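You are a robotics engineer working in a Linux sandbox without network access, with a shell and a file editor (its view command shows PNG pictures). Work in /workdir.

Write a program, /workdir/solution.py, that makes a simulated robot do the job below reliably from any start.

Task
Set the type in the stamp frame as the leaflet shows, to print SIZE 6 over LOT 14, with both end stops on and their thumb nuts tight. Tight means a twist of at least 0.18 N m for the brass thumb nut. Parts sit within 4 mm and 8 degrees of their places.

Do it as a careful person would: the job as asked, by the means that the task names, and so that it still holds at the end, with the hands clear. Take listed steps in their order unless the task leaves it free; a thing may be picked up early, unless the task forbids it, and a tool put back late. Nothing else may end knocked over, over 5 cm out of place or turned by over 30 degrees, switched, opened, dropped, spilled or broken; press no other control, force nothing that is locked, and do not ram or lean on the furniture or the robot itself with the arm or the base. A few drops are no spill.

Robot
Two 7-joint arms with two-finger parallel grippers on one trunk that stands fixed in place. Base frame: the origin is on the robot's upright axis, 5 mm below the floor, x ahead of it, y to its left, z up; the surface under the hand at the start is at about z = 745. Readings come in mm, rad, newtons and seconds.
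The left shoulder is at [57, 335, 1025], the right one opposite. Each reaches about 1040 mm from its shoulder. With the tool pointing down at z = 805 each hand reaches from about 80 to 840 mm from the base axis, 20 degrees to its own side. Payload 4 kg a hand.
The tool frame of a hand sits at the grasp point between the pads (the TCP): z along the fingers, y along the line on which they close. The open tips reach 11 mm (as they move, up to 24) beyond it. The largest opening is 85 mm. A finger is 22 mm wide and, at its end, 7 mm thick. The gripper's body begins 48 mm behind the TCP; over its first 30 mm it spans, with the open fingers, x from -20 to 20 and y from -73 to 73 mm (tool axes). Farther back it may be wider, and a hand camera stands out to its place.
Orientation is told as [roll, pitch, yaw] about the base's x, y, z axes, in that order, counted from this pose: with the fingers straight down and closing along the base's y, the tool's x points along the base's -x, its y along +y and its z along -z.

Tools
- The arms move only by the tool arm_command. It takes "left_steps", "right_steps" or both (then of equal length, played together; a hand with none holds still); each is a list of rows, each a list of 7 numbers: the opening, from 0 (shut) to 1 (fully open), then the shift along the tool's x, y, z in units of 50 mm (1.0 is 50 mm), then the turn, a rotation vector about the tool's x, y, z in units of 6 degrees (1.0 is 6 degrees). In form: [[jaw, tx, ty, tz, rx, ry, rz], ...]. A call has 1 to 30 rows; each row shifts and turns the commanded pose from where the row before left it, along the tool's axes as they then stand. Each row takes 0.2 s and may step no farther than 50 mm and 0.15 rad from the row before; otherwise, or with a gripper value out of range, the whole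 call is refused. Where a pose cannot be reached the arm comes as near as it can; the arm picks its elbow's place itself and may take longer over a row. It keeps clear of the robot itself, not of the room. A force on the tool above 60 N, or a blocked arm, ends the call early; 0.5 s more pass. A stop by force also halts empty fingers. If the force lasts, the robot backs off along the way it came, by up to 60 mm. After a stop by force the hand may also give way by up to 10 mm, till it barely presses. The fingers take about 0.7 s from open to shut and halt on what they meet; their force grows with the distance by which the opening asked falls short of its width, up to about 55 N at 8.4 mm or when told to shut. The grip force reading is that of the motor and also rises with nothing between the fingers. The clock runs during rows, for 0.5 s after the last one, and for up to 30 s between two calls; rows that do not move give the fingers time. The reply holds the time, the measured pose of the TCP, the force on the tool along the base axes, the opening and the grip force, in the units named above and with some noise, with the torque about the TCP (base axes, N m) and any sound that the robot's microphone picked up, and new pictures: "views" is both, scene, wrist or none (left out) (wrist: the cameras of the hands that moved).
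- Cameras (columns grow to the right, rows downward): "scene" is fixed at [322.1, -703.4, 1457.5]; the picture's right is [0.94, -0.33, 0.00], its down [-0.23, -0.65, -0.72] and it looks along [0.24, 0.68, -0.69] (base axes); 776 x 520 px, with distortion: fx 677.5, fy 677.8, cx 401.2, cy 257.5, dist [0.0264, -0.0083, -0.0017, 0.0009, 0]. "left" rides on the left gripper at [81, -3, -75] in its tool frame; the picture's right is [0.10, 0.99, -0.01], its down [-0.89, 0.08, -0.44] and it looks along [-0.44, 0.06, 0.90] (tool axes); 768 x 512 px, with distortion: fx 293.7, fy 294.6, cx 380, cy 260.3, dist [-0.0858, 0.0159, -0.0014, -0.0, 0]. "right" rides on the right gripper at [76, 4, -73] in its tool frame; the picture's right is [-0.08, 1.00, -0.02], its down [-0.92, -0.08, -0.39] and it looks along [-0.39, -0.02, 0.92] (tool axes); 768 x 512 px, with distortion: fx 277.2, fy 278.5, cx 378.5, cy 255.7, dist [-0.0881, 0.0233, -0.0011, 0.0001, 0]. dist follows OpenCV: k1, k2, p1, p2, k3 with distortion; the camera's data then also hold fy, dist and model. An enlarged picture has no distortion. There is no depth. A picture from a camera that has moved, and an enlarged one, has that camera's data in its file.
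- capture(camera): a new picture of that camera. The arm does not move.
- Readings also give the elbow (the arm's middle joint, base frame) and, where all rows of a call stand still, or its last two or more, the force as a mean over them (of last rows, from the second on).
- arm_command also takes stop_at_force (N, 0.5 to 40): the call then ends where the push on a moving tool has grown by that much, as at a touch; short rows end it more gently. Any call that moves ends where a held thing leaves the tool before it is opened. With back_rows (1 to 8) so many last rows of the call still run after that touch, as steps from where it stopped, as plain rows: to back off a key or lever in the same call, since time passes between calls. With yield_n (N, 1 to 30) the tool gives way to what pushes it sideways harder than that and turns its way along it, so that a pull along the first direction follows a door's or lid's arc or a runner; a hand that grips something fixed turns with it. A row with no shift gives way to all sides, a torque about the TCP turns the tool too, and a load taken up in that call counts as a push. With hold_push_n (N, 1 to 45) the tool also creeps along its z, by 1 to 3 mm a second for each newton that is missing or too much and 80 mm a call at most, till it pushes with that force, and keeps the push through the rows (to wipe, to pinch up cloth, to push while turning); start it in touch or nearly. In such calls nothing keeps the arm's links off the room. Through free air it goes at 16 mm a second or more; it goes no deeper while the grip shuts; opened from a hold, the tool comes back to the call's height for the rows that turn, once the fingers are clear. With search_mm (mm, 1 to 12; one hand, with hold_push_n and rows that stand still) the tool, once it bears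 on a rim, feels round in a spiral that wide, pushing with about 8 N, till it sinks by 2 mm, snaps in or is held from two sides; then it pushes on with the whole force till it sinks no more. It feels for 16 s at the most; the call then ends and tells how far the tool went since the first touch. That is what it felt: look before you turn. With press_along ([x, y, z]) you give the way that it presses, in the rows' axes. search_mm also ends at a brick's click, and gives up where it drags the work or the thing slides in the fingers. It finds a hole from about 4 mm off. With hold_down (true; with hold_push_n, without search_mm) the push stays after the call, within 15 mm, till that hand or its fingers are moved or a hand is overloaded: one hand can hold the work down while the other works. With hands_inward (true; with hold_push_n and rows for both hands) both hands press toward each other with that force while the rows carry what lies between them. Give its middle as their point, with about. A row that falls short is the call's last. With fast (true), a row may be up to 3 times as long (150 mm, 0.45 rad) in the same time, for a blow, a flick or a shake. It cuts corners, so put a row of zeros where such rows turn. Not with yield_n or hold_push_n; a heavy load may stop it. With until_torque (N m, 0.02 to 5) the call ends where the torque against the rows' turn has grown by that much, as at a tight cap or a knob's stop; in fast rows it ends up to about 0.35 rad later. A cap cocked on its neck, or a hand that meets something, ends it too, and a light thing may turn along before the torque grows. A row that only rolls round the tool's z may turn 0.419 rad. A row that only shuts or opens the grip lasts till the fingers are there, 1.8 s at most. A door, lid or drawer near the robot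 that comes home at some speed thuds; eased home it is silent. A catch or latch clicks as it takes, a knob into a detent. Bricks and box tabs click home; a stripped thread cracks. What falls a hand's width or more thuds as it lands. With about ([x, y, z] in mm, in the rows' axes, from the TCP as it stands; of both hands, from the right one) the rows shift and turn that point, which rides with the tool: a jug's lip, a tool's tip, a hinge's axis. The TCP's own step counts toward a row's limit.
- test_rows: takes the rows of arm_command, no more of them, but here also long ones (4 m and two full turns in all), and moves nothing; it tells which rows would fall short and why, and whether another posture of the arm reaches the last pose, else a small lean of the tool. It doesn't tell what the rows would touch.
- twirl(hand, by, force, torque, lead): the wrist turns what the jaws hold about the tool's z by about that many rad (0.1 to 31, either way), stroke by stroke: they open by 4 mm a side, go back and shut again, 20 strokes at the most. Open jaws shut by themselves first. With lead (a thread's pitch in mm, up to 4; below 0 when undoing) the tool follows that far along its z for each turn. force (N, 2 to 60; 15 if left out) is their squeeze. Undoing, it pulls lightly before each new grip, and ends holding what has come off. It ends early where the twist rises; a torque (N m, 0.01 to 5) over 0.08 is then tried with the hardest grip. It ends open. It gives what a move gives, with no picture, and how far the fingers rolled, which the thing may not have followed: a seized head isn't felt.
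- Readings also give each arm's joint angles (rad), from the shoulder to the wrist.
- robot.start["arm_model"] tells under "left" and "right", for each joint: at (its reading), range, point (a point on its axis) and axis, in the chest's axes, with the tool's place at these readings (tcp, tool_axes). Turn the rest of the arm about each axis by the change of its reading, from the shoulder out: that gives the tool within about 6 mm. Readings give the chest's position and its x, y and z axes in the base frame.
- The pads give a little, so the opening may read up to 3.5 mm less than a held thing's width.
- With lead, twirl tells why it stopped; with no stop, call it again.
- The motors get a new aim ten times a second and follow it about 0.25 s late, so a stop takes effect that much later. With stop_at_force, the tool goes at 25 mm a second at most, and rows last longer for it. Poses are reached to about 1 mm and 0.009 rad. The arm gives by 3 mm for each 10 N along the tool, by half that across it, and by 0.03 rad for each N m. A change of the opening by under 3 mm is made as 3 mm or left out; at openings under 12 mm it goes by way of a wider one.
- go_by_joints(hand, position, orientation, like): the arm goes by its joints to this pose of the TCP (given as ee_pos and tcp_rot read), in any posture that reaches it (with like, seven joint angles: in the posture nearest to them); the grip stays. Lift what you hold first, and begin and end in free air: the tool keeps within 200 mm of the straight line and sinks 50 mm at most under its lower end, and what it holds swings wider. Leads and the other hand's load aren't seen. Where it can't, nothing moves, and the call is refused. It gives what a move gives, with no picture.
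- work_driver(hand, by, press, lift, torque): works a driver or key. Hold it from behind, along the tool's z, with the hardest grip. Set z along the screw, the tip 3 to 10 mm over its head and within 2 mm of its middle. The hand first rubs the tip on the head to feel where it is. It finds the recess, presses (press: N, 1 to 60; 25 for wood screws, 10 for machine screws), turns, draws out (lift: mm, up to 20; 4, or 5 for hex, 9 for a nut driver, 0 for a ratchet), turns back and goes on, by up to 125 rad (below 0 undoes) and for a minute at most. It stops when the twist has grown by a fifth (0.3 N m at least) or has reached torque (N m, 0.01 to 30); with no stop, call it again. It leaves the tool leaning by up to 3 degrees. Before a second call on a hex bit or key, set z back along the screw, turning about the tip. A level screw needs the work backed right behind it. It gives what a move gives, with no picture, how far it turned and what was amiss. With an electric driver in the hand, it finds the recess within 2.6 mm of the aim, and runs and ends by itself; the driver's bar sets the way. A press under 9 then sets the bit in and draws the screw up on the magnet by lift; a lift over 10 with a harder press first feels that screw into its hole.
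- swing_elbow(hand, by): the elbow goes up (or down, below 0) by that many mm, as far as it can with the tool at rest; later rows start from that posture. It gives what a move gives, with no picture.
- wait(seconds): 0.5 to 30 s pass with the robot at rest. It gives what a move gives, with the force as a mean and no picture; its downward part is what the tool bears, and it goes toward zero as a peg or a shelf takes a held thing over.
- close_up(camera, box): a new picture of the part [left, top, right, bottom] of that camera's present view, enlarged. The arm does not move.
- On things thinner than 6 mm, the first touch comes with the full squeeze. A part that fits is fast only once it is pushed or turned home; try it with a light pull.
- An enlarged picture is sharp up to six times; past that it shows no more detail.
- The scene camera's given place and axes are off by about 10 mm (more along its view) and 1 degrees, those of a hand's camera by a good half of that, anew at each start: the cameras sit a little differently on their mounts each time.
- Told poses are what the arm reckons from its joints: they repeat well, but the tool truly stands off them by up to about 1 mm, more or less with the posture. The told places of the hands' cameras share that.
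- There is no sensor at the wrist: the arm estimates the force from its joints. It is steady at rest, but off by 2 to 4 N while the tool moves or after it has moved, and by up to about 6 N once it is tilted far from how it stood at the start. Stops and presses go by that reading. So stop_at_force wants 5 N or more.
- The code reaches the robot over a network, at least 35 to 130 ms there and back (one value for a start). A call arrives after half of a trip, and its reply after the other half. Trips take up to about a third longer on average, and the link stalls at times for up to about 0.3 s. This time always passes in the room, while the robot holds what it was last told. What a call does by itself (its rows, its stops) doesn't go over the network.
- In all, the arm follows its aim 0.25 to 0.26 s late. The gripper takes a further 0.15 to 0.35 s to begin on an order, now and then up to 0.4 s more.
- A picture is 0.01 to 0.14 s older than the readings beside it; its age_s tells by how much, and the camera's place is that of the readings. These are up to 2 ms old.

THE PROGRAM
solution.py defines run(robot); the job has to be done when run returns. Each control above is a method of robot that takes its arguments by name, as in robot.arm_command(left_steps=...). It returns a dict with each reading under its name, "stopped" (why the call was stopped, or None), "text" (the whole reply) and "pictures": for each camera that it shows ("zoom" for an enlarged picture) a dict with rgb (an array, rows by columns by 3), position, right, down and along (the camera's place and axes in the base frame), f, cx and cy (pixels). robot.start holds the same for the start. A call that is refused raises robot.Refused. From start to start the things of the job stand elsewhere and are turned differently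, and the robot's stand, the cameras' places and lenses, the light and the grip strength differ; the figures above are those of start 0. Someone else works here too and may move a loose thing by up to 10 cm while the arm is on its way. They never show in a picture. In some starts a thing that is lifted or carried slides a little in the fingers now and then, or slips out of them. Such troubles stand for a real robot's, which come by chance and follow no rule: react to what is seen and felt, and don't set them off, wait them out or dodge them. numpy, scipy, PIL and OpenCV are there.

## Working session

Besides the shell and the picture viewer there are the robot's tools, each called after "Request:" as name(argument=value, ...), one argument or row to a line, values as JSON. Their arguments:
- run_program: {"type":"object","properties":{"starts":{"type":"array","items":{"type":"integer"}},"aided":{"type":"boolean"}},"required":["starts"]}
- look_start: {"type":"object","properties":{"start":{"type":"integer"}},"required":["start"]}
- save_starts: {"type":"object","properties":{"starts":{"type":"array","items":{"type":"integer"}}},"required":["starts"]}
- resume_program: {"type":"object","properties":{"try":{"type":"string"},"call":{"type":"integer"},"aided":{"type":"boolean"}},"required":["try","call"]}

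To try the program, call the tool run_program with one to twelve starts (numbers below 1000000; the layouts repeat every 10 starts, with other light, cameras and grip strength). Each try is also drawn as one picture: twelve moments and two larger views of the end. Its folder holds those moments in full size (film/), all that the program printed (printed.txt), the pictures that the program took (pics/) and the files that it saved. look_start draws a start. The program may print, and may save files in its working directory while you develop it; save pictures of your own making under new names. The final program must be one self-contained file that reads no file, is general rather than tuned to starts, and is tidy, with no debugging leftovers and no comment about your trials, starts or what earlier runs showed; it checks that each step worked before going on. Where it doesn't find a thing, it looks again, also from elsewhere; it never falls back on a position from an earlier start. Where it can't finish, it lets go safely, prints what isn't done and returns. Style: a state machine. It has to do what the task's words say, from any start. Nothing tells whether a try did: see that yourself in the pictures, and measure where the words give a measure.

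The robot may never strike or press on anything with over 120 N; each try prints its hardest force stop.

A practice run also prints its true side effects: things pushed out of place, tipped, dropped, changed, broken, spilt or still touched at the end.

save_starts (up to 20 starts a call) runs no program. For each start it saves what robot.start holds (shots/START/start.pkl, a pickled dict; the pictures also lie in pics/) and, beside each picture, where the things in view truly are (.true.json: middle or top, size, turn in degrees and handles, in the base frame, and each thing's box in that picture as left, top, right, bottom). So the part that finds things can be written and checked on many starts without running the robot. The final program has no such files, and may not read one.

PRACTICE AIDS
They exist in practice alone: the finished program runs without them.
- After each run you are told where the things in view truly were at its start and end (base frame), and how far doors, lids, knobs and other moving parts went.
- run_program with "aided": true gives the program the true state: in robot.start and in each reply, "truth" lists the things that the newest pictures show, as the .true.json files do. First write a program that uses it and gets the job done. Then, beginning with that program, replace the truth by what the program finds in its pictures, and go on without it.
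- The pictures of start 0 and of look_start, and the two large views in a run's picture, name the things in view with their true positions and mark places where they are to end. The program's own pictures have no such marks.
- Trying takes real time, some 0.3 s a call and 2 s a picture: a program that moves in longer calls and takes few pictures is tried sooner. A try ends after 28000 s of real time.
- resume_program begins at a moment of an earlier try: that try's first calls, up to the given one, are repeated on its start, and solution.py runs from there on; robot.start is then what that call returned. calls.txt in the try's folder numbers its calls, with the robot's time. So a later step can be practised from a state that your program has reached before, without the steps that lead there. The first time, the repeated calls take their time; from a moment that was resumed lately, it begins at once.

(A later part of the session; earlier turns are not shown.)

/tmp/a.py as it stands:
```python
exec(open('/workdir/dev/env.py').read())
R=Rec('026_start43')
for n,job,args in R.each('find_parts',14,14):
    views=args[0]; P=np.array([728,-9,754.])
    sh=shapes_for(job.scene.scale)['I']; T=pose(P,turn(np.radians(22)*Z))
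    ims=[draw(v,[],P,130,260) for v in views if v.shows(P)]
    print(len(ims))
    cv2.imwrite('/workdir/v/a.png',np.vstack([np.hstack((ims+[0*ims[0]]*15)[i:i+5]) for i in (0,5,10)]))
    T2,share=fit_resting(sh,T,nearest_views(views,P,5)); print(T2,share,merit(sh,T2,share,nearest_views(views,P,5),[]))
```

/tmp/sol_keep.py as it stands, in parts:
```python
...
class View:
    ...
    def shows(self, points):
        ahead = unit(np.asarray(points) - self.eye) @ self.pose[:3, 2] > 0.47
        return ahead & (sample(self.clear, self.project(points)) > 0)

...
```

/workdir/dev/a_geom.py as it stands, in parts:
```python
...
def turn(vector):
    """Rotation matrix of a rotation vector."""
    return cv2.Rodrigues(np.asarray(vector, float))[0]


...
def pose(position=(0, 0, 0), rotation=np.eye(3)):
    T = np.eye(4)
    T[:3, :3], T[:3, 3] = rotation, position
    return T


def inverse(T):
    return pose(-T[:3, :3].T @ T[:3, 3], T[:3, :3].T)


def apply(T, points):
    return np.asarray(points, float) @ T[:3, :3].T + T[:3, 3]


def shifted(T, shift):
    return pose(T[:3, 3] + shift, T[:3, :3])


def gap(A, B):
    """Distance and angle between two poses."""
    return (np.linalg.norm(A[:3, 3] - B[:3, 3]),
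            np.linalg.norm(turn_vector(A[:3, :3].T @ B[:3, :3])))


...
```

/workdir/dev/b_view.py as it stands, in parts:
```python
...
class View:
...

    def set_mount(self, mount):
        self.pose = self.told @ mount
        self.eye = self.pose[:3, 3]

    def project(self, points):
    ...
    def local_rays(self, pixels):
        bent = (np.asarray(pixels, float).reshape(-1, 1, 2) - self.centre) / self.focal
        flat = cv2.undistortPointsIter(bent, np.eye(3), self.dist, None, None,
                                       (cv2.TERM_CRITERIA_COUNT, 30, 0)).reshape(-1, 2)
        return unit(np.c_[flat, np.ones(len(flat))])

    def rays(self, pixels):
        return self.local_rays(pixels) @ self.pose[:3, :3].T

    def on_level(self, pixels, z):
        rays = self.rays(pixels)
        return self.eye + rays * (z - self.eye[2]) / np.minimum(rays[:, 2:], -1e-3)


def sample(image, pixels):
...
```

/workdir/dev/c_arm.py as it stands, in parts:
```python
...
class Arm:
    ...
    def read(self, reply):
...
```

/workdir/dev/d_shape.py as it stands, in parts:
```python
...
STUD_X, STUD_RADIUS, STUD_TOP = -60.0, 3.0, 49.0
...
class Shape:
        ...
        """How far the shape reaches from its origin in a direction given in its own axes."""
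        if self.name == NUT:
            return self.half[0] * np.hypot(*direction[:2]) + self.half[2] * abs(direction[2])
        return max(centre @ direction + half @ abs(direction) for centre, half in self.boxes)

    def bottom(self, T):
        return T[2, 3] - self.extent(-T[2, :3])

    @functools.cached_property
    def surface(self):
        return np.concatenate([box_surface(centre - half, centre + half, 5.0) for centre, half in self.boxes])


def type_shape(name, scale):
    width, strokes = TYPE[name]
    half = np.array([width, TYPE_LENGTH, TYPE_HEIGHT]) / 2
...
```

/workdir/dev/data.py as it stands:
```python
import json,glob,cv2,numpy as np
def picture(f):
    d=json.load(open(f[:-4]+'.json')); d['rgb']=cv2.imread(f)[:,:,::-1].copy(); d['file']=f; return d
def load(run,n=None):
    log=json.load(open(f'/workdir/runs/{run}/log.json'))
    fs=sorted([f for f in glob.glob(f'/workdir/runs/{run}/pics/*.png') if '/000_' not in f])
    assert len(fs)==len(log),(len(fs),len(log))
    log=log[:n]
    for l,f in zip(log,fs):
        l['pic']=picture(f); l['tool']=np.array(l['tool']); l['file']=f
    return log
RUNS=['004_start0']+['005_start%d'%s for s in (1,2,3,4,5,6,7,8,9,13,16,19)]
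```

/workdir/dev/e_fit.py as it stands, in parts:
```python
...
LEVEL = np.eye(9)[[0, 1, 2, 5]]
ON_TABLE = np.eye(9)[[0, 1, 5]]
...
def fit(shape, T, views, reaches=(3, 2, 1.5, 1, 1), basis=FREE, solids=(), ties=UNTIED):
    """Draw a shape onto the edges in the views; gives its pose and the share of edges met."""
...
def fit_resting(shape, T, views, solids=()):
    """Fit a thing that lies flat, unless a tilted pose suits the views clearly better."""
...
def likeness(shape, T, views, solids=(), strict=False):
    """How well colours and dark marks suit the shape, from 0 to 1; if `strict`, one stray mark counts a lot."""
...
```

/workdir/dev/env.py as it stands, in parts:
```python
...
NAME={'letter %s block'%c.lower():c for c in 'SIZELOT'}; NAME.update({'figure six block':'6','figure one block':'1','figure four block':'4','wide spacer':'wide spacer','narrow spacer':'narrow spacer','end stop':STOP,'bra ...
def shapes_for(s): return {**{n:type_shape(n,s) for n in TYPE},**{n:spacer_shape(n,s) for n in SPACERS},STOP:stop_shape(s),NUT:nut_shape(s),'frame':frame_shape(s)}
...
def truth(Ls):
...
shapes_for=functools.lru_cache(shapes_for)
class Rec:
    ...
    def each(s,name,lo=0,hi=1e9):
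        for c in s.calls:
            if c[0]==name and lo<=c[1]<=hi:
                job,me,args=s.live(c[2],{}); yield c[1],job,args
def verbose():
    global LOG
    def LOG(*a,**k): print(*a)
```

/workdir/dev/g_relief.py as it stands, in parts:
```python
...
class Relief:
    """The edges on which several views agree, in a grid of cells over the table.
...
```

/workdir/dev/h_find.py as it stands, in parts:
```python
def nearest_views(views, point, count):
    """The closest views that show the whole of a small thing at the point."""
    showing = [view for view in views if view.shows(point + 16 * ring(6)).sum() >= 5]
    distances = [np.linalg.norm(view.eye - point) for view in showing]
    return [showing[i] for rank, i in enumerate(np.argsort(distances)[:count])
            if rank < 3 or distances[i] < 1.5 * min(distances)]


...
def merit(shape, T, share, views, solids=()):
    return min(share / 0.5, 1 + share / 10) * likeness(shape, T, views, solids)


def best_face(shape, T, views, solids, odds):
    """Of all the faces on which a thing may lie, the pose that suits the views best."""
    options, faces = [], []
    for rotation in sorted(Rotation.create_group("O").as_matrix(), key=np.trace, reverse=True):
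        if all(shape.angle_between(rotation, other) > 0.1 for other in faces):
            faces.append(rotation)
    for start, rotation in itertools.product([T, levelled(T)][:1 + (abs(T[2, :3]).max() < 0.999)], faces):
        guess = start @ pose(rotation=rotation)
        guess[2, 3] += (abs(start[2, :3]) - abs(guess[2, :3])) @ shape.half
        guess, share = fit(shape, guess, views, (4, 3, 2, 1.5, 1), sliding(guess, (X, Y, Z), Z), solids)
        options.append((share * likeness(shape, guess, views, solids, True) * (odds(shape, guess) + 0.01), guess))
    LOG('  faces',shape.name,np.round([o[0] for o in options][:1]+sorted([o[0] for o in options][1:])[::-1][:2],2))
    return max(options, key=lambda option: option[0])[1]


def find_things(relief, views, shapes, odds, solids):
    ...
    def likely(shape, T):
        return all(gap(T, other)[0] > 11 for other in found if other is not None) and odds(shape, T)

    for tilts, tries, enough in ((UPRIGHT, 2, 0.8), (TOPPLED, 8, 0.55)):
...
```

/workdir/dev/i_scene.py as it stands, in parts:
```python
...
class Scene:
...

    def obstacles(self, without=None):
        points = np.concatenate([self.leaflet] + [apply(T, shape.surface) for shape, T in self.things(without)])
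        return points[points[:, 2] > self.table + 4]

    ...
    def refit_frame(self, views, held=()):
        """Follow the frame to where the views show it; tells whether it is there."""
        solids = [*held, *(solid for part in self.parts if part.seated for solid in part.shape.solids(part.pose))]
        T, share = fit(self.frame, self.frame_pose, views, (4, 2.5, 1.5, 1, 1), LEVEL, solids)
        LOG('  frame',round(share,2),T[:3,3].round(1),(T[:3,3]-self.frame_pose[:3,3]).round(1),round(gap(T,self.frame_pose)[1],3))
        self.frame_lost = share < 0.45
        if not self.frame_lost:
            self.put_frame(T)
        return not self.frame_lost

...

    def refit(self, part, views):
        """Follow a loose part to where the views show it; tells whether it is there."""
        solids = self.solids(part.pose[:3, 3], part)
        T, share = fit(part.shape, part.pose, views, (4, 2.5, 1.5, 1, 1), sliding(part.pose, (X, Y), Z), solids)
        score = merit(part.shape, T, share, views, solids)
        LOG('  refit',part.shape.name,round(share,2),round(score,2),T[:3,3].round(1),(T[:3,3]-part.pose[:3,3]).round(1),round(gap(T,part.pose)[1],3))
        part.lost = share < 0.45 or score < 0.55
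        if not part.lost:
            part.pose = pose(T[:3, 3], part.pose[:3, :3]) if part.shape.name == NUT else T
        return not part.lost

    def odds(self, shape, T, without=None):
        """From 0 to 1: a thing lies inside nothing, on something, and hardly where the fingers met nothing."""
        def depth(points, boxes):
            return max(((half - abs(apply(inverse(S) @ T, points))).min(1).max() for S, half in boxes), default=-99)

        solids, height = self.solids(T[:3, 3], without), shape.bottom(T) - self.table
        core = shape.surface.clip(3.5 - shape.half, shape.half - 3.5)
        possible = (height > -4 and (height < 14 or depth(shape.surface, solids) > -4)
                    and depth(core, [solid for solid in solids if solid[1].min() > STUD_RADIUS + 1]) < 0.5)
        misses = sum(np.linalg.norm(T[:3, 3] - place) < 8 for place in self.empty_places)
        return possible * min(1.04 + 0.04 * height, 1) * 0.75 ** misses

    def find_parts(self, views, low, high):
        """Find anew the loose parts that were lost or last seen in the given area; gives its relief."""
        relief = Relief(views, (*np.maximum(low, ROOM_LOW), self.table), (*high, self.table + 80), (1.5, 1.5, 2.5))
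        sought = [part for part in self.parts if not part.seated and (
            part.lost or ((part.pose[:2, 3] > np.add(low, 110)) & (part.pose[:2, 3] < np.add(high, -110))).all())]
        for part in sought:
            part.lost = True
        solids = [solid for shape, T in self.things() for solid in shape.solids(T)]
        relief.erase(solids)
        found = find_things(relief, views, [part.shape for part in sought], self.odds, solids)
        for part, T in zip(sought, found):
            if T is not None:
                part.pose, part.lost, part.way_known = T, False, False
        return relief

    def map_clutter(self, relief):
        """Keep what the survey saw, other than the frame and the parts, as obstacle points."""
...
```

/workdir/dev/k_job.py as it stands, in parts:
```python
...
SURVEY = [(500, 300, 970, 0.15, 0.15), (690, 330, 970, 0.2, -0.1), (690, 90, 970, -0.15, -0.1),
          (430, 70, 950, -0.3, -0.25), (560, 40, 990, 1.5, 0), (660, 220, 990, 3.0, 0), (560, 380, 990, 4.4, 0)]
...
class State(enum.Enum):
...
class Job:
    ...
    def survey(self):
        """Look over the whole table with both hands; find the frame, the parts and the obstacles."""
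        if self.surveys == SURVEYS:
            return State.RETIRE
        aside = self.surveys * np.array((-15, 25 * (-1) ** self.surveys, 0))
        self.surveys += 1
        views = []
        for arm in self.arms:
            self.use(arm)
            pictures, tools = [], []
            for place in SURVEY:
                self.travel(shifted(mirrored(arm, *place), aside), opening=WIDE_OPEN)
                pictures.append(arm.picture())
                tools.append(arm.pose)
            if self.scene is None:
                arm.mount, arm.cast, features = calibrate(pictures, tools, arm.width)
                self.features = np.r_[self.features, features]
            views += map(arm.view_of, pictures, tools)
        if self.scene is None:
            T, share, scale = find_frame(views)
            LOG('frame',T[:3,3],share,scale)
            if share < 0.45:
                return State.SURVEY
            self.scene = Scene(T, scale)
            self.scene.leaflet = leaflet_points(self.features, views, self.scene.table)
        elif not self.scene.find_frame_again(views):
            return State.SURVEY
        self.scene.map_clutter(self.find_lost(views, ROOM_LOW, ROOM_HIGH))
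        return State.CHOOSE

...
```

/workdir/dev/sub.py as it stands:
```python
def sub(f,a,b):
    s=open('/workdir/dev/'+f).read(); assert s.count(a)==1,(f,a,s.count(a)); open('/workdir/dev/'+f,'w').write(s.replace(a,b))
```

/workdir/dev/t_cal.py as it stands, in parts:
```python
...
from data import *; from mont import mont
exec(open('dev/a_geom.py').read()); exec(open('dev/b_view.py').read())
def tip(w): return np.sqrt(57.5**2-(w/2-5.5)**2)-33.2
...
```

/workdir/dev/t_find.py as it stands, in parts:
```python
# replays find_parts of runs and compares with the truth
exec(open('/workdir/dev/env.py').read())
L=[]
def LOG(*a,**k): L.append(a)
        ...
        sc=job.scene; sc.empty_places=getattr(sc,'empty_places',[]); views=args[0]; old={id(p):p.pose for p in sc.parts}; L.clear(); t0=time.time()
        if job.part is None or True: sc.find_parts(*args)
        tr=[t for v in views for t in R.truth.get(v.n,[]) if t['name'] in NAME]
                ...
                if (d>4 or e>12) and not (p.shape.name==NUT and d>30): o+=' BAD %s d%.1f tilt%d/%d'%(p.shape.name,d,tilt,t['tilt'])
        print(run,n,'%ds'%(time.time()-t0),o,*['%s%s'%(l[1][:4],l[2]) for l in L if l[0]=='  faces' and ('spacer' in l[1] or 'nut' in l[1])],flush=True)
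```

View /workdir/v/a.png

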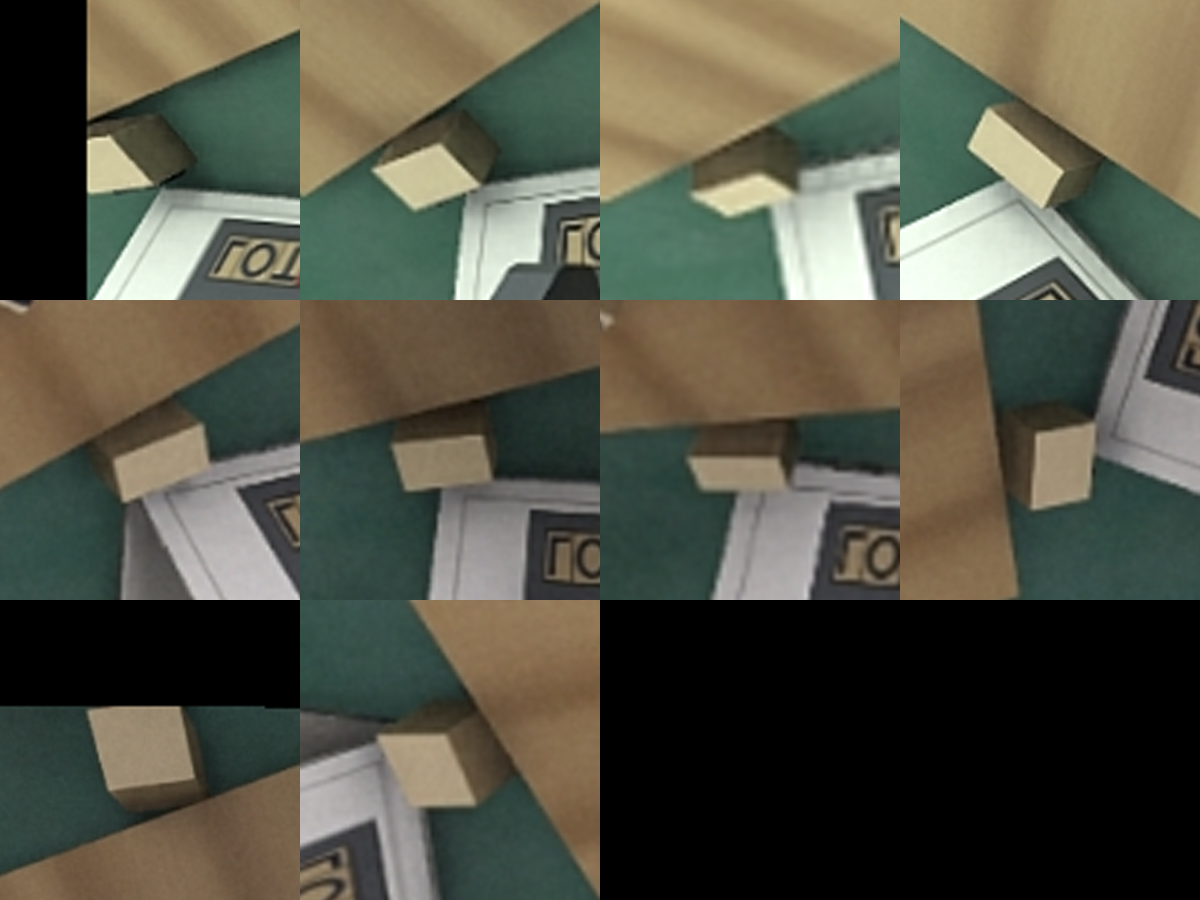

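```bash
cd /workdir; sed -i 's/if v.shows(P)\]/if v.shows(P[None])[0]]/; s#v/a.png#v/i43.png#' /tmp/a.py; cat >> /tmp/a.py <<'E'
    for v in views:
        if v.shows(P[None])[0]:
            T3,s=fit(sh,T2,[v],(4,2.5,1.5,1),ON_TABLE); print(v.n,v.hand,np.linalg.norm(v.eye-P).round(),(T3-T2)[:3,3],round(s,2),round(likeness(sh,T3,[v]),2),round(likeness(sh,T2,[v]),2))
E
python3 /tmp/a.py
```

```text
12
[[  0.93  -0.37  -0.   728.38]
 [  0.37   0.93  -0.    -7.65]
 [  0.    -0.     1.   754.53]
 [  0.     0.     0.     1.  ]] 0.5545412602639413 0.45518973458444595
0 left 522.0 [-1.61  0.63  0.  ] 0.48 0.26 0.0
1 left 450.0 [-0.94 -1.1   0.  ] 0.66 0.89 0.4
2 left 334.0 [-1.8  -0.63  0.  ] 0.6 0.91 0.13
3 left 480.0 [-3.37 -1.31  0.  ] 0.51 0.88 0.38
4 left 363.0 [-1.47 -2.66  0.  ] 0.63 0.91 0.0
5 left 382.0 [-1.01 -2.11  0.  ] 0.66 0.91 0.82
7 right 502.0 [-0.26  0.01  0.  ] 0.61 0.9 0.9
8 right 428.0 [-0.06 -0.35  0.  ] 0.76 0.88 0.89
9 right 318.0 [-0.06 -0.08  0.  ] 0.73 0.91 0.91
10 right 466.0 [0.71 0.35 0.  ] 0.61 0.87 0.9
11 right 355.0 [-0.01  0.4   0.  ] 0.74 0.94 0.93
12 right 368.0 [-0.08  0.28  0.  ] 0.77 0.92 0.92
```

View /workdir/v/i43.png

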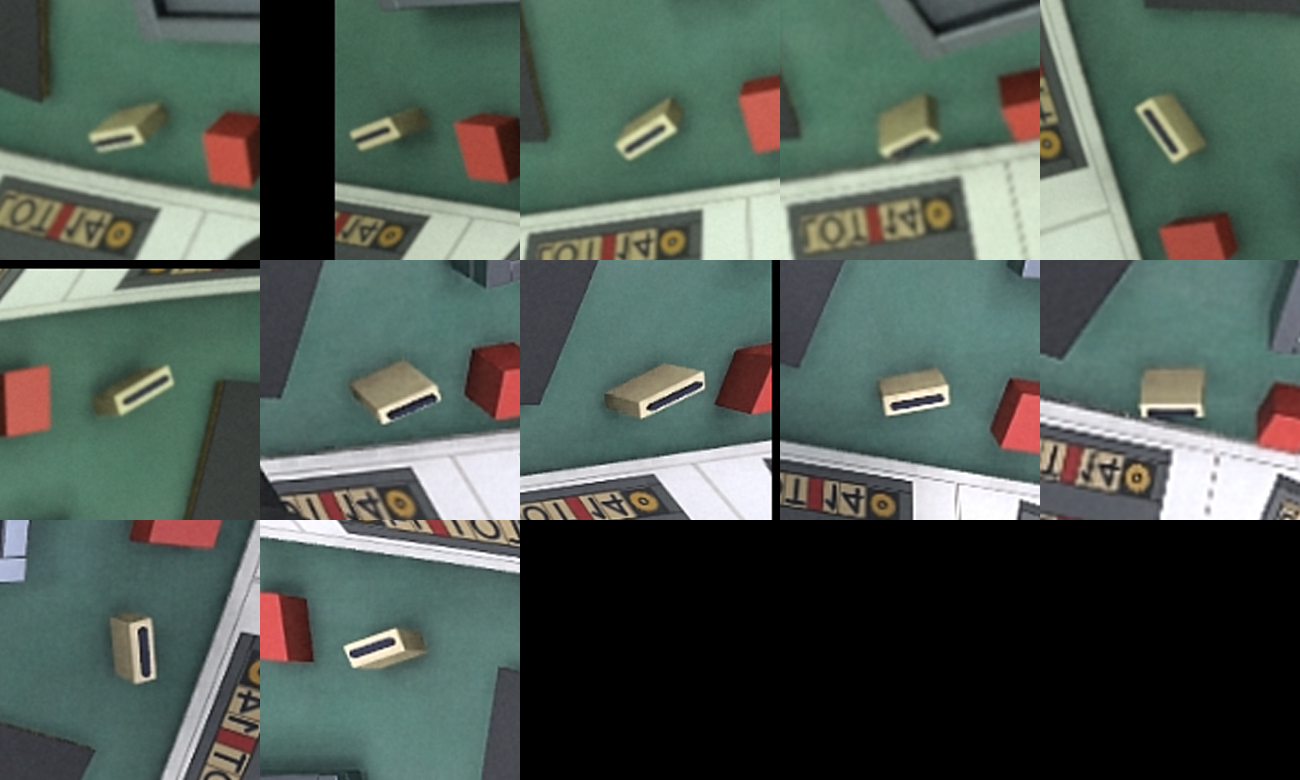

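```bash
cd /workdir; cat dev/f_cal.py; cat > /tmp/b.py <<'E'
exec(open('/workdir/dev/env.py').read())
import copy
for run in sys.argv[1:]:
  R=Rec(run)
  for n,job,args in R.each('find_parts',14,14):
    views=args[0]; sc=job.scene; F=sc.frame_pose
    H={h:[v for v in views if v.hand==h] for h in('left','right')}
    off={h:(fit(sc.frame,F,nearest_views(H[h],F[:3,3],6),(3,2,1.5,1),LEVEL)[0]-F)[:3,3] for h in H}
    al=[copy.copy(v) for v in views]
    for v in al: v.pose=shifted(v.pose,-off[v.hand]); v.eye=v.pose[:3,3]
    tr={}
    for v in views:
        for t in R.truth.get(v.n,[]):
            if 'block' in t['name'] and t['tilt']<3: tr[NAME[t['name']]]=t
    res=[]
    for nm,t in tr.items():
        sh=shapes_for(sc.scale)[nm]; T=pose(np.subtract(t['centre'],(0,0,1.1)),turn(np.radians(t['yaw'])*Z)); P=T[:3,3]; r=[]
        near=nearest_views(views,P,6)
        for vs in (near,nearest_views(al,P,6),nearest_views(H[near[0].hand],P,6)):
            T2,s=fit_resting(sh,T,vs); r.append(merit(sh,T2,s,vs))
        res.append(r)
    res=np.array(res); print(run,off['left']-off['right'],res.min(0),res.mean(0),[list(tr)[i] for i in res.argmin(0)],flush=True)
E
L=$(ls runs | grep -E "^(020|023|026)" | grep -v -E "020_start36|026_start(47|50)"); A=$(echo "$L" | sed -n '1~2p'); B=$(echo "$L" | sed -n '2~2p'); export OMP_NUM_THREADS=1; python3 /tmp/b.py $A > /tmp/b1 & python3 /tmp/b.py $B > /tmp/b2; wait; sort /tmp/b1 /tmp/b2
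```

```text
# ---------------------------------------------------------------- calibrating a hand camera

def match_features(views):
    """Features seen twice: the two told camera poses and the two rays of each match."""
    sift = cv2.SIFT_create(1500, contrastThreshold=0.02, enable_precise_upscale=True)
    features, matches = [], []
    for view in views:
        keys, marks = sift.detectAndCompute(cv2.cvtColor(view.rgb, cv2.COLOR_RGB2GRAY), view.clear)
        if len(keys) > 10:
            features.append((view.told, view.local_rays([key.pt for key in keys]), marks))
    for (A, rays_a, marks_a), (B, rays_b, marks_b) in itertools.combinations(features, 2):
        matches += [(A, B, rays_a[best.queryIdx], rays_b[best.trainIdx])
                    for best, second in cv2.BFMatcher().knnMatch(marks_a, marks_b, k=2)
                    if best.distance < 0.8 * second.distance]
    return [np.array(column) for column in zip(*matches)]


def cross_rays(matches, mount):
    """For each match: by how much its rays miss each other, where they meet, and at what angle."""
    A, B = matches[0] @ mount, matches[1] @ mount
    a, b = np.einsum("nij,nj->ni", A[:, :3, :3], matches[2]), np.einsum("nij,nj->ni", B[:, :3, :3], matches[3])
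    normal, base = np.cross(a, b), B[:, :3, 3] - A[:, :3, 3]
    distance = (np.cross(base, b) * normal).sum(1) / (normal ** 2).sum(1)
    return (base * unit(normal)).sum(1), A[:, :3, 3] + a * distance[:, None], np.linalg.norm(normal, axis=1)


def pad_edges(opening):
    """Points and tangents of the pads' edges that the hand's camera sees, in the tool's axes."""
    y, z = opening / 2, tip_depth(opening) + 0.2
    lines = [((-5, y + 0.2, z), (5, y + 0.2, z)), ((-11, y + 0.2, z - 33), (-11, y + 0.2, z - 7)),
             ((11, y + 1.5, z - 33), (11, y + 1.5, z - 7)), ((11, y + 6.8, z - 33), (11, y + 6.8, z - 16))]
    points = np.concatenate([np.linspace(a, b, 8) for a, b in lines])
    tangents = np.repeat([unit(np.subtract(b, a)) for a, b in lines], 8, 0)
    return np.r_[points, points * (1, -1, 1)], np.r_[tangents, tangents]


def rough_mounting(matches):
    """The change of the mounting that makes the rays of most matches meet, and those matches."""
    misses, points, _ = cross_rays(matches, np.eye(4))
    likely = (abs(misses) < 30) & (abs(points - (650, 0, 880)) < (500, 800, 200)).all(1)
    matches, x = [column[likely] for column in matches], np.zeros(6)
    for tolerance in (4, 1.5, 0.5):
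        x = optimize.least_squares(lambda x: cross_rays(matches, nudge(x))[0], x, loss="cauchy", f_scale=tolerance).x
    misses = cross_rays(matches, nudge(x))[0]
    return x, [column[abs(misses) < 2] for column in matches]


def fine_mounting(x, matches, fingers, opening):
    """Draw the pads onto their edges in the view of the fingers; gives the mounting and the share of edges met."""
    edges, tangents = pad_edges(opening)

    def pad_misses(x):
        fingers.set_mount(nudge(x))
        return ((fingers.project(edges) - found) * normals).sum(1)

    def residuals(x):
        misses = cross_rays(matches, nudge(x))[0]
        return np.r_[10 * misses / np.sqrt(len(misses) * (1 + (misses / 0.7) ** 2)), 2 * strengths * pad_misses(x)]

    for reach in (3, 2, 1.5, 1, 1):
        fingers.set_mount(nudge(x))
        found, normals, strengths = find_edges(fingers, edges, tangents, reach)
        x = optimize.least_squares(residuals, x, loss="cauchy", f_scale=reach / 2).x
    return nudge(x), np.mean(strengths / (1 + (pad_misses(x) / 0.4) ** 2))


def calibrate(pictures, tools, opening):
    """A hand camera's true mounting and colour cast, and the points in the room that it saw.

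    Features matched between the pictures give the mounting roughly; the pads, whose place
    in the tool is known, sharpen it, and their grey sides give the colour cast.
    """
    views = [View(picture) for picture in pictures]
    for view, tool in zip(views, tools):
        view.mask_fingers(tool, opening, margin=10.0)
    x, matches = rough_mounting(match_features(views))
    fingers = View({**pictures[0], "rgb": np.mean([view.rgb for view in views], 0)})
    told = np.array([inverse(tool) @ view.told for view, tool in zip(views, tools)])
    fingers.told = pose(told[:, :3, 3].mean(0), Rotation.from_matrix(told[:, :3, :3]).mean().as_matrix())
    along_tool = np.r_[fingers.told[2, :3], 0, 0, 0]  # the features tell least about this direction
    options = [fine_mounting(x + shift * along_tool, matches, fingers, opening) for shift in range(-12, 17, 4)]
    LOG('cal',np.round([o[1] for o in options],2))
    mount = max(options, key=lambda option: option[1])[0]
    fingers.set_mount(mount)
    grey = [(11, side * (opening / 2 + 4.2), z) for side in (1, -1) for z in range(-20, 0)]
    cast = np.median(sample(fingers.tone, fingers.project(grey)), 0)
    misses, points, angles = cross_rays(matches, mount)
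    return mount, cast - cast[1], points[(abs(misses) < 1) & (angles > 0.2)]


020_start30 [-0.56  0.92 -0.93] [0.85 0.82 0.82] [0.95 0.95 0.95] ['E', 'E', 'E']
020_start31 [ 0.58 -0.57  0.58] [0.64 0.64 0.44] [0.92 0.92 0.9 ] ['S', 'S', 'S']
020_start32 [ 0.16 -1.09  1.16] [0.73 0.75 0.91] [0.94 0.94 0.95] ['4', '4', '4']
020_start33 [-0.82  0.88  0.82] [0.93 0.93 0.92] [0.97 0.97 0.97] ['1', '4', '4']
020_start34 [-0.62  0.39 -0.18] [0.91 0.91 0.91] [0.94 0.94 0.94] ['1', 'E', 'E']
020_start35 [-0.37  0.18 -0.6 ] [0.94 0.94 0.94] [0.97 0.97 0.96] ['1', '1', '1']
020_start37 [0.73 0.71 0.83] [0.97 0.97 0.97] [0.98 0.99 0.99] ['O', '1', '1']
020_start38 [ 1.02 -1.82 -1.68] [0.8  0.86 0.93] [0.88 0.92 0.95] ['I', '6', 'O']
020_start39 [-0.34  0.85 -0.76] [0.92 0.91 0.91] [0.95 0.97 0.96] ['6', 'L', 'L']
023_start36 [0.79 0.01 1.27] [0.81 0.85 0.81] [0.94 0.95 0.95] ['Z', 'Z', 'Z']
023_start41 [-0.56  1.19  1.38] [0.81 0.9  0.88] [0.94 0.96 0.96] ['S', 'S', 'S']
023_start45 [-0.73  0.36  0.51] [0.92 0.93 0.89] [0.95 0.95 0.96] ['S', 'L', 'L']
023_start47 [ 0.06 -0.09 -0.38] [0.96 0.96 0.93] [0.99 0.99 0.98] ['E', 'E', 'E']
023_start50 [-1.02  1.34 -0.18] [0.85 0.84 0.83] [0.96 0.96 0.96] ['E', 'E', 'E']
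023_start53 [0.49 0.85 0.22] [0.84 0.89 0.9 ] [0.94 0.95 0.95] ['1', '1', '4']
023_start55 [-0.26  0.82  0.31] [0.96 0.95 0.97] [0.98 0.98 0.99] ['1', '1', 'E']
023_start58 [0.06 0.18 0.27] [0.95 0.95 0.96] [0.98 0.98 0.98] ['S', 'S', 'O']
026_start43 [-0.34 -1.   -1.94] [0.57 0.91 0.88] [0.88 0.95 0.95] ['I', '1', '1']
026_start44 [0.18 0.13 0.06] [0.96 0.96 0.94] [0.97 0.97 0.97] ['L', 'S', 'S']
026_start46 [ 0.26  0.71 -1.  ] [0.91 0.9  0.92] [0.94 0.95 0.95] ['1', '1', 'E']
026_start48 [-1.15 -0.09 -0.42] [0.97 0.98 0.97] [0.99 1.   1.  ] ['1', '1', '1']
026_start51 [ 0.66 -0.69  1.34] [0.6  0.74 0.89] [0.91 0.94 0.96] ['S', 'S', 'S']
026_start52 [-0.15  0.25  0.78] [0.78 0.79 0.95] [0.97 0.97 0.98] ['4', '4', 'T']
026_start59 [-0.17 -0.68 -0.83] [0.82 0.83 0.85] [0.92 0.92 0.92] ['L', 'L', 'L']
026_start65 [-0.86 -0.59  0.52] [0.96 0.94 0.93] [0.97 0.97 0.97] ['E', 'E', 'E']
```

```bash
cd /workdir; python3 - <<'E'
exec(open('/workdir/dev/sub.py').read())
sub('h_find.py','''def best_face(shape''','''def depth_in(solids, points):
    """How deep the deepest of the points lies in one of the boxes; negative if all lie outside."""
    return max(((half - abs(apply(inverse(T), points))).min(1).max() for T, half in solids), default=-99)


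def best_face(shape''')
sub('h_find.py','''        return all(gap(T, other)[0] > 11 for other in found if other is not None) and odds(shape, T)
''','''        others = [(other, S) for other, S in zip(shapes, found) if S is not None and gap(T, S)[0] < 40]
        return all(gap(T, S)[0] > 11 and depth_in(other.solids(S), apply(T, shape.core)) < 0.5
                   for other, S in others) and odds(shape, T)
''')
sub('d_shape.py','''    @functools.cached_property
    def surface(self):
''','''    @functools.cached_property
    def core(self):
        return self.surface.clip(3.5 - self.half, self.half - 3.5)

    @functools.cached_property
    def surface(self):
''')
sub('i_scene.py','''        def depth(points, boxes):
            return max(((half - abs(apply(inverse(S) @ T, points))).min(1).max() for S, half in boxes), default=-99)

        solids, height = self.solids(T[:3, 3], without), shape.bottom(T) - self.table
        core = shape.surface.clip(3.5 - shape.half, shape.half - 3.5)
        possible = (height > -4 and (height < 14 or depth(shape.surface, solids) > -4)
                    and depth(core, [solid for solid in solids if solid[1].min() > STUD_RADIUS + 1]) < 0.5)
''','''        solids, height = self.solids(T[:3, 3], without), shape.bottom(T) - self.table
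        bulky = [solid for solid in solids if solid[1].min() > STUD_RADIUS + 1]
        possible = (height > -4 and (height < 14 or depth_in(solids, apply(T, shape.surface)) > -4)
                    and depth_in(bulky, apply(T, shape.core)) < 0.5)
''')
sub('i_scene.py','''    def refit(self, part, views):
''','''    def line_up(self, views):
        """Shift one hand's views so that they show the frame where both hands together see it."""
        T, share = fit(self.frame, self.frame_pose, nearest_views(views, self.frame_pose[:3, 3], 6),
                       (3, 2, 1.5, 1), LEVEL, self.seated_solids())
        LOG('  line up',round(share,2),(T-self.frame_pose)[:3,3].round(1))
        if share > 0.45 and gap(T, self.frame_pose)[0] < 4:
            for view in views:
                view.place(shifted(view.pose, (self.frame_pose - T)[:3, 3]))

    def refit(self, part, views):
''')
sub('i_scene.py','''        solids = [*held, *(solid for part in self.parts if part.seated for solid in part.shape.solids(part.pose))]
        T, share = fit(self.frame, self.frame_pose, views, (4, 2.5, 1.5, 1, 1), LEVEL, solids)
''','''        T, share = fit(self.frame, self.frame_pose, views, (4, 2.5, 1.5, 1, 1), LEVEL, [*held, *self.seated_solids()])
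''')
sub('i_scene.py','''    def obstacles(self, without=None):
''','''    def seated_solids(self):
        return [solid for part in self.parts if part.seated for solid in part.shape.solids(part.pose)]

    def obstacles(self, without=None):
''')
sub('b_view.py','''    def set_mount(self, mount):
        self.pose = self.told @ mount
        self.eye = self.pose[:3, 3]
''','''    def place(self, T):
        self.pose, self.eye = T, T[:3, 3]

    def set_mount(self, mount):
        self.place(self.told @ mount)
''')
sub('b_view.py','''
    def rays(self, pixels):
        return self.local_rays(pixels) @ self.pose[:3, :3].T

    def on_level(self, pixels, z):
        rays = self.rays(pixels)
        return self.eye + rays * (z - self.eye[2]) / np.minimum(rays[:, 2:], -1e-3)
''','')
sub('k_job.py','''            return State.SURVEY
        self.scene.map_clutter(''','''            return State.SURVEY
        self.scene.line_up(views[:len(SURVEY)])
        self.scene.line_up(views[len(SURVEY):])
        self.scene.map_clutter(''')
s=open('dev/t_find.py').read()
s=s.replace("        if job.part is None or True: sc.find_parts(*args)","        if len(views)==14: sc.line_up(views[:7]); sc.line_up(views[7:])\n        sc.find_parts(*args)")
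s=s.replace("*['%s%s'%(l[1][:4],l[2]) for l in L if l[0]=='  faces' and ('spacer' in l[1] or 'nut' in l[1])],","")
open('dev/t_find.py','w').write(s)
E
grep -n "\.rays(\|on_level" dev/[a-k]_*.py; L=$(ls runs | grep -E "^(018|019|020|023|026)" | grep -v -E "020_start36|026_start(47|50)"); A=$(echo "$L" | sed -n '1~2p'); B=$(echo "$L" | sed -n '2~2p'); export OMP_NUM_THREADS=1; python3 dev/t_find.py $A > /tmp/b1 2>&1 & python3 dev/t_find.py $B > /tmp/b2 2>&1; wait; sort /tmp/b1 /tmp/b2
```

```text
Still running in the background as job /tmp/bash_jobs.1000/0eaf9b3f4b17 (pid 8242).
```

```bash
sort /tmp/b1 /tmp/b2
```

```text
018_start20 111 3s 
018_start20 119 3s 
018_start20 127 3s 
018_start20 14 16s 
018_start20 141 2s 
018_start20 149 2s 
018_start20 162 2s 
018_start20 170 2s 
018_start20 178 10s 
018_start20 21 2s 
018_start20 28 9s 
018_start20 41 8s 
018_start20 63 3s 
018_start20 72 2s 
018_start20 84 9s 
018_start20 93 8s 
018_start21 102 3s 
018_start21 113 8s 
018_start21 123 8s 
018_start21 133 7s 
018_start21 14 24s 
018_start21 143 8s 
018_start21 153 8s 
018_start21 163 8s 
018_start21 173 7s 
018_start21 183 7s 
018_start21 193 7s 
018_start21 203 8s 
018_start21 21 11s 
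018_start21 213 8s 
018_start21 223 7s 
018_start21 233 2s 
018_start21 32 2s 
018_start21 39 2s 
018_start21 51 3s 
018_start21 72 8s 
018_start21 94 3s 
018_start22 108 6s 
018_start22 118 5s 
018_start22 128 8s 
018_start22 136 2s 
018_start22 14 27s 
018_start22 144 9s 
018_start22 149 9s 
018_start22 160 9s 
018_start22 172 8s 
018_start22 183 9s 
018_start22 193 9s 
018_start22 203 8s 
018_start22 21 2s 
018_start22 213 9s 
018_start22 223 8s  LOST thumb nut[]
018_start22 237 28s 
018_start22 247 9s 
018_start22 28 8s 
018_start22 37 8s 
018_start22 54 2s 
018_start22 75 8s 
018_start22 93 3s 
018_start22 98 9s 
018_start23 107 3s 
018_start23 115 11s 
018_start23 124 3s 
018_start23 138 3s 
018_start23 14 14s 
018_start23 149 2s 
018_start23 154 8s 
018_start23 164 8s 
018_start23 174 7s 
018_start23 184 2s 
018_start23 189 7s 
018_start23 199 9s 
018_start23 209 8s 
018_start23 21 11s 
018_start23 219 7s 
018_start23 229 8s 
018_start23 239 8s 
018_start23 249 2s 
018_start23 254 7s 
018_start23 34 9s 
018_start23 43 8s 
018_start23 55 2s 
018_start23 72 2s 
018_start23 89 8s 
018_start25 104 7s 
018_start25 109 8s 
018_start25 114 8s 
018_start25 119 8s 
018_start25 14 15s 
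018_start25 21 8s 
018_start25 30 8s 
018_start25 42 8s 
018_start25 48 7s 
018_start25 53 8s 
018_start25 58 8s 
018_start25 63 8s 
018_start25 68 7s 
018_start25 73 7s  BAD I d160.9 tilt90/90
018_start25 89 7s 
018_start25 94 8s 
018_start25 99 7s 
018_start29 103 9s 
018_start29 113 3s 
018_start29 118 8s 
018_start29 128 7s 
018_start29 138 7s 
018_start29 14 14s 
018_start29 148 3s 
018_start29 153 3s 
018_start29 158 3s 
018_start29 163 9s 
018_start29 173 9s 
018_start29 183 8s 
018_start29 193 9s 
018_start29 203 3s 
018_start29 208 3s 
018_start29 21 8s 
018_start29 34 8s 
018_start29 46 2s 
018_start29 63 3s 
018_start29 75 8s 
018_start29 97 10s 
019_start21 102 13s 
019_start21 110 12s 
019_start21 118 12s  LOST T[([590.0, 152.0, 760.0], 55)]
019_start21 128 12s 
019_start21 14 23s 
019_start21 141 2s 
019_start21 149 2s 
019_start21 163 7s 
019_start21 173 9s 
019_start21 183 8s 
019_start21 193 9s 
019_start21 203 7s  LOST thumb nut[([435.0, 150.0, 751.0], 0)]
019_start21 21 12s 
019_start21 217 26s  LOST wide spacer[([619.0, 317.0, 763.0], 0)]
019_start21 231 9s  LOST wide spacer[([619.0, 317.0, 763.0], 0)]
019_start21 30 7s 
019_start21 37 8s 
019_start21 49 11s 
019_start21 64 9s 
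019_start21 71 10s 
019_start21 84 9s 
019_start22 103 7s 
019_start22 117 8s 
019_start22 129 7s 
019_start22 14 26s 
019_start22 145 8s 
019_start22 155 8s 
019_start22 21 2s 
019_start22 28 8s 
019_start22 46 8s 
019_start22 56 7s 
019_start22 64 7s  LOST thumb nut[([534.0, 20.0, 757.0], 25)]
019_start22 78 28s 
019_start22 93 6s 
019_start23 103 2s 
019_start23 111 2s 
019_start23 14 14s 
019_start23 21 10s 
019_start23 34 9s 
019_start23 46 9s 
019_start23 55 8s 
019_start23 73 2s 
019_start23 81 3s 
019_start23 89 2s 
019_start25 106 21s 
019_start25 119 2s 
019_start25 127 2s 
019_start25 14 24s  BAD I d438.7 tilt179/0
019_start25 21 2s 
019_start25 28 8s  BAD I d187.0 tilt90/90
019_start25 50 3s 
019_start25 58 3s 
019_start25 72 9s 
019_start25 82 6s 
019_start25 92 6s  LOST thumb nut[([436.0, 195.0, 749.0], 90)]
019_start29 101 4s 
019_start29 14 23s 
019_start29 21 9s 
019_start29 34 8s 
019_start29 46 2s 
019_start29 57 8s 
019_start29 65 3s 
019_start29 73 3s 
019_start29 87 2s 
019_start29 93 10s 
020_start30 14 12s 
020_start31 14 24s 
020_start32 14 27s 
020_start32 42 2s 
020_start32 49 13s 
020_start32 61 3s 
020_start33 14 12s 
020_start33 47 3s 
020_start34 14 14s 
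020_start35 14 13s 
020_start35 21 2s 
020_start37 14 13s 
020_start37 153 6s 
020_start37 173 5s 
020_start37 193 5s 
020_start37 213 6s 
020_start37 221 7s  LOST thumb nut[([777.0, 254.0, 744.0], 0)]
020_start38 14 27s 
020_start39 14 21s 
020_start39 150 1s 
023_start36 14 24s 
023_start36 23 11s 
023_start41 112 2s 
023_start41 14 20s 
023_start41 98 1s 
023_start45 128 1s 
023_start45 14 14s 
023_start47 14 21s 
023_start47 161 5s 
023_start47 70 2s 
023_start50 126 2s 
023_start50 14 12s 
023_start50 21 2s 
023_start50 210 5s 
023_start50 227 5s 
023_start50 42 11s 
023_start50 49 12s 
023_start50 58 9s 
023_start53 122 11s 
023_start53 14 13s 
023_start53 75 2s 
023_start55 14 14s 
023_start55 49 4s 
023_start58 14 19s 
026_start43 103 8s  BAD I d600.9 tilt90/0
026_start43 14 23s 
026_start43 27 9s  BAD I d503.6 tilt180/0
026_start43 34 9s  BAD I d307.0 tilt90/0
026_start43 40 9s  BAD I d388.6 tilt90/0
026_start43 47 8s  BAD I d306.6 tilt90/0
026_start43 54 8s  LOST I[([729.0, -9.0, 754.0], 0)]
026_start43 68 19s 
026_start43 79 7s  BAD I d433.1 tilt90/0
026_start43 90 7s  BAD I d498.6 tilt90/0
026_start43 96 7s  BAD I d499.0 tilt179/0
026_start44 14 12s 
026_start48 14 21s 
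026_start52 14 26s 
026_start65 14 25s  BAD I d434.0 tilt90/0
```

```bash
cd /workdir; pkill -f t_find.py; for r in 026_start65 019_start25; do grep -v "  mv " runs/$r/log.txt | grep -E "pool|plan I|refit I|SURVEY" | head -5 | sed 's/array//g' | cut -c1-1100; done; cat > /tmp/c.py <<'E'
exec(open('/workdir/dev/env.py').read())
verbose()
R=Rec(sys.argv[1])
for n,job,args in R.each('find_parts',14,14):
    views=args[0]; sc=job.scene; P=np.array([453,155,748.]); sc.empty_places=[]
    sc.line_up(views[:7]); sc.line_up(views[7:])
    sh=shapes_for(sc.scale)['I']; T=pose(P,turn(np.radians(92)*Z)); near=nearest_views(views,P,6)
    T2,share=fit_resting(sh,T,near); print(T2[:3,3],share,merit(sh,T2,share,near,[]))
    _s=Relief.search
    def s(self,o,c):
        r=_s(self,o,c)
        for i,k in enumerate(r):
            if np.linalg.norm(k[0][2][:2,3]-P[:2])<25: print('rank',i,[(round(a,2),b.name,c[:3,3].round(),round(c[2,2],1),round(np.degrees(np.arctan2(c[1,0],c[0,0])))) for a,b,c in k[:8]])
        return r
    Relief.search=s
    sc.find_parts(*args)
E
python3 /tmp/c.py 026_start65 | sed 's/array//g' | cut -c1-1300 & python3 /tmp/c.py 019_start25 | sed 's/array//g'| cut -c1-1300; wait
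```

```text
   0 #0 SURVEY None
 127 #14 pool [('O', 0.98, ([ 565, -254,  754]), 0.9), ('O', 0.98, ([ 565, -254,  754]), 0.9), ('Z', 0.99, ([574, 127, 756]), 1.0), ('6', 0.99, ([711, 253, 756]), 1.0), ('S', 0.97, ([674,   7, 748]), 1.0), ('T', 0.98, ([717, 347, 748]), 1.0), ('I', 0.98, ([453, 154, 748]), 1.0), ('4', 0.96, ([ 533, -169,  748]), 1.0), ('1', 0.97, ([820, 265, 748]), 1.0), ('narr', 0.91, ([ 632, -249,  756]), 1.0), ('L', 0.98, ([780, -37, 748]), 1.0), ('wide', 0.91, ([ 664, -185,  756]), 1.0), ('end ', 0.89, ([ 728, -234,  755]), 1.0), ('E', 0.96, ([576, 198, 756]), 1.0), ('end ', 0.88, ([ 728, -234,  756]), 1.0), ('end ', 0.87, ([685, 186, 755]), 1.0), ('thum', 0.89, ([500, 244, 743]), 1.0), ('thum', 0.89, ([739, -84, 744]), 1.0), ('end ', 0.85, ([685, 186, 755]), 1.0), ('L', 0.69, ([577, 197, 756]), 1.0)] [True, True, True, True, True, True, True, True, True, True, True, True, True, True, True, True]
 158 #21  plan I right True 2.9 29.97 [[0.0, 0.0, -1.0], [7.5, -0.0, 24.58]]
 161 #22   refit I 0.83 0.93 [453.  154.7 747.6] [0.3 0.4 0. ] 0.001
 162 #23   refit I 0.87 0.87 [453.2 154.3 747.6] [ 0.2 -0.4  0. ] 0.0
   0 #0 SURVEY None
  98 #14 pool [('6', 0.98, ([710, 254, 756]), 1.0), ('1', 0.98, ([819, 266, 747]), 1.0), ('Z', 0.98, ([573, 127, 757]), 1.0), ('T', 0.97, ([717, 348, 748]), 1.0), ('E', 0.98, ([575, 198, 756]), 1.0), ('O', 0.96, ([ 565, -254,  753]), 0.9), ('O', 0.96, ([ 565, -254,  753]), 0.9), ('I', 0.97, ([452, 156, 748]), 1.0), ('S', 0.95, ([674,   8, 749]), 1.0), ('narr', 0.89, ([ 631, -248,  755]), 1.0), ('wide', 0.89, ([ 664, -184,  756]), 1.0), ('end ', 0.88, ([685, 187, 755]), 1.0), ('L', 0.91, ([780, -36, 749]), 1.0), ('4', 0.91, ([ 532, -168,  749]), 1.0), ('thum', 0.89, ([499, 245, 743]), 1.0), ('end ', 0.87, ([ 728, -233,  755]), 1.0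), ('end ', 0.87, ([685, 187, 755]), 1.0), ('end ', 0.86, ([ 728, -233,  755]), 1.0), ('thum', 0.86, ([739, -83, 743]), 1.0), ('L', 0.7, ([576, 198, 756]), 1.0)] [True, True, True, True, True, True, True, True, True, True, True, True, True, True, True, True]
  99 #14  plan I left True 1.9 30.0 [[0.0, 0.0, -1.0], [0.0, 0.0, 24.57]]
 118 #15   refit I 0.86 1.01 [452.1 155.5 748. ] [0. 0. 0.] 0.012
 120 #16   refit I 0.85 0.94 [452.4 155.3 748. ] [ 0.4 -0.2  0. ] 0.01
  line up 0.61 [-0.8 -0.1 -0.1]
  line up 0.59 [ 0.7  0.3 -0.2]
[452.6  155.54 748.  ] 0.6620284334240544 0.9749674488634957
  faces wide spacer [0.59 0.38 0.26]
  faces narrow spacer [0.54 0.31 0.17]
  faces thumb nut [0.47 0.38 0.26]
  faces thumb nut [0.48 0.38 0.  ]
  faces I [0.34 0.22 0.21]
pool [('Z', 1.0, ([574, 127, 756]), 1.0), ('6', 0.98, ([711, 254, 756]), 1.0), ('1', 0.98, ([820, 266, 747]), 1.0), ('S', 0.98, ([674,   7, 748]), 1.0), ('T', 0.97, ([717, 348, 748]), 1.0), ('E', 0.98, ([576, 198, 756]), 1.0), ('4', 0.97, ([ 533, -169,  748]), 1.0), ('O', 0.96, ([ 565, -254,  753]), 0.9), ('O', 0.96, ([ 565, -254,  753]), 0.9), ('wide', 0.9, ([ 663, -184,  755]), 1.0), ('narr', 0.89, ([ 631, -249,  755]), 1.0), ('L', 0.91, ([780, -36, 749]), 1.0), ('end ', 0.88, ([686, 187, 755]), 1.0), ('end ', 0.88, ([ 728, -233,  755]), 1.0), ('thum', 0.89, ([739, -83, 744]), 1.0), ('thum', 0.89, ([500, 245, 743]), 1.0), ('end ', 0.87, ([685, 187, 755]), 1.0), ('end ', 0.86, ([ 728, -234,  755]), 1.0), ('I', 0.74, ([664, 540, 748]), -1.0), ('L', 0.71, ([577, 198, 756]), 1.0)] [True, True, True, True, True, True, True, True, True, True, True, True, True, True, True, True]
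  line up 0.65 [-0.4 -0.1  0.1]
  line up 0.66 [ 0.4  0.5 -0.5]
[452.83 154.4  747.51] 0.68201524809137 0.9713997590277987
  faces wide spacer [0.71 0.37 0.26]
  faces narrow spacer [0.7  0.2  0.15]
  faces thumb nut [0.54 0.41 0.25]
  faces thumb nut [0.5  0.45 0.4 ]
  faces I [0.33 0.26 0.  ]
pool [('O', 0.99, ([ 565, -255,  754]), 0.9), ('O', 0.99, ([ 565, -255,  754]), 0.9), ('S', 0.98, ([674,   7, 748]), 1.0), ('L', 0.99, ([780, -37, 748]), 1.0), ('T', 0.98, ([718, 347, 748]), 1.0), ('4', 0.97, ([ 533, -170,  748]), 1.0), ('6', 0.98, ([711, 253, 756]), 1.0), ('1', 0.97, ([820, 265, 748]), 1.0), ('Z', 0.97, ([574, 127, 756]), 1.0), ('wide', 0.92, ([ 664, -185,  756]), 1.0), ('narr', 0.91, ([ 631, -250,  756]), 1.0), ('end ', 0.89, ([ 728, -234,  756]), 1.0), ('E', 0.94, ([577, 197, 755]), 1.0), ('end ', 0.88, ([ 728, -234,  756]), 1.0), ('thum', 0.9, ([739, -84, 744]), 1.0), ('thum', 0.88, ([500, 244, 743]), 1.0), ('end ', 0.87, ([686, 186, 755]), 1.0), ('end ', 0.85, ([686, 186, 755]), 1.0), ('L', 0.68, ([577, 197, 756]), 1.0), ('I', 0.7, ([ 782, -128,  742]), -0.0)] [True, True, True, True, True, True, True, True, True, True, True, True, True, True, True, True]
```

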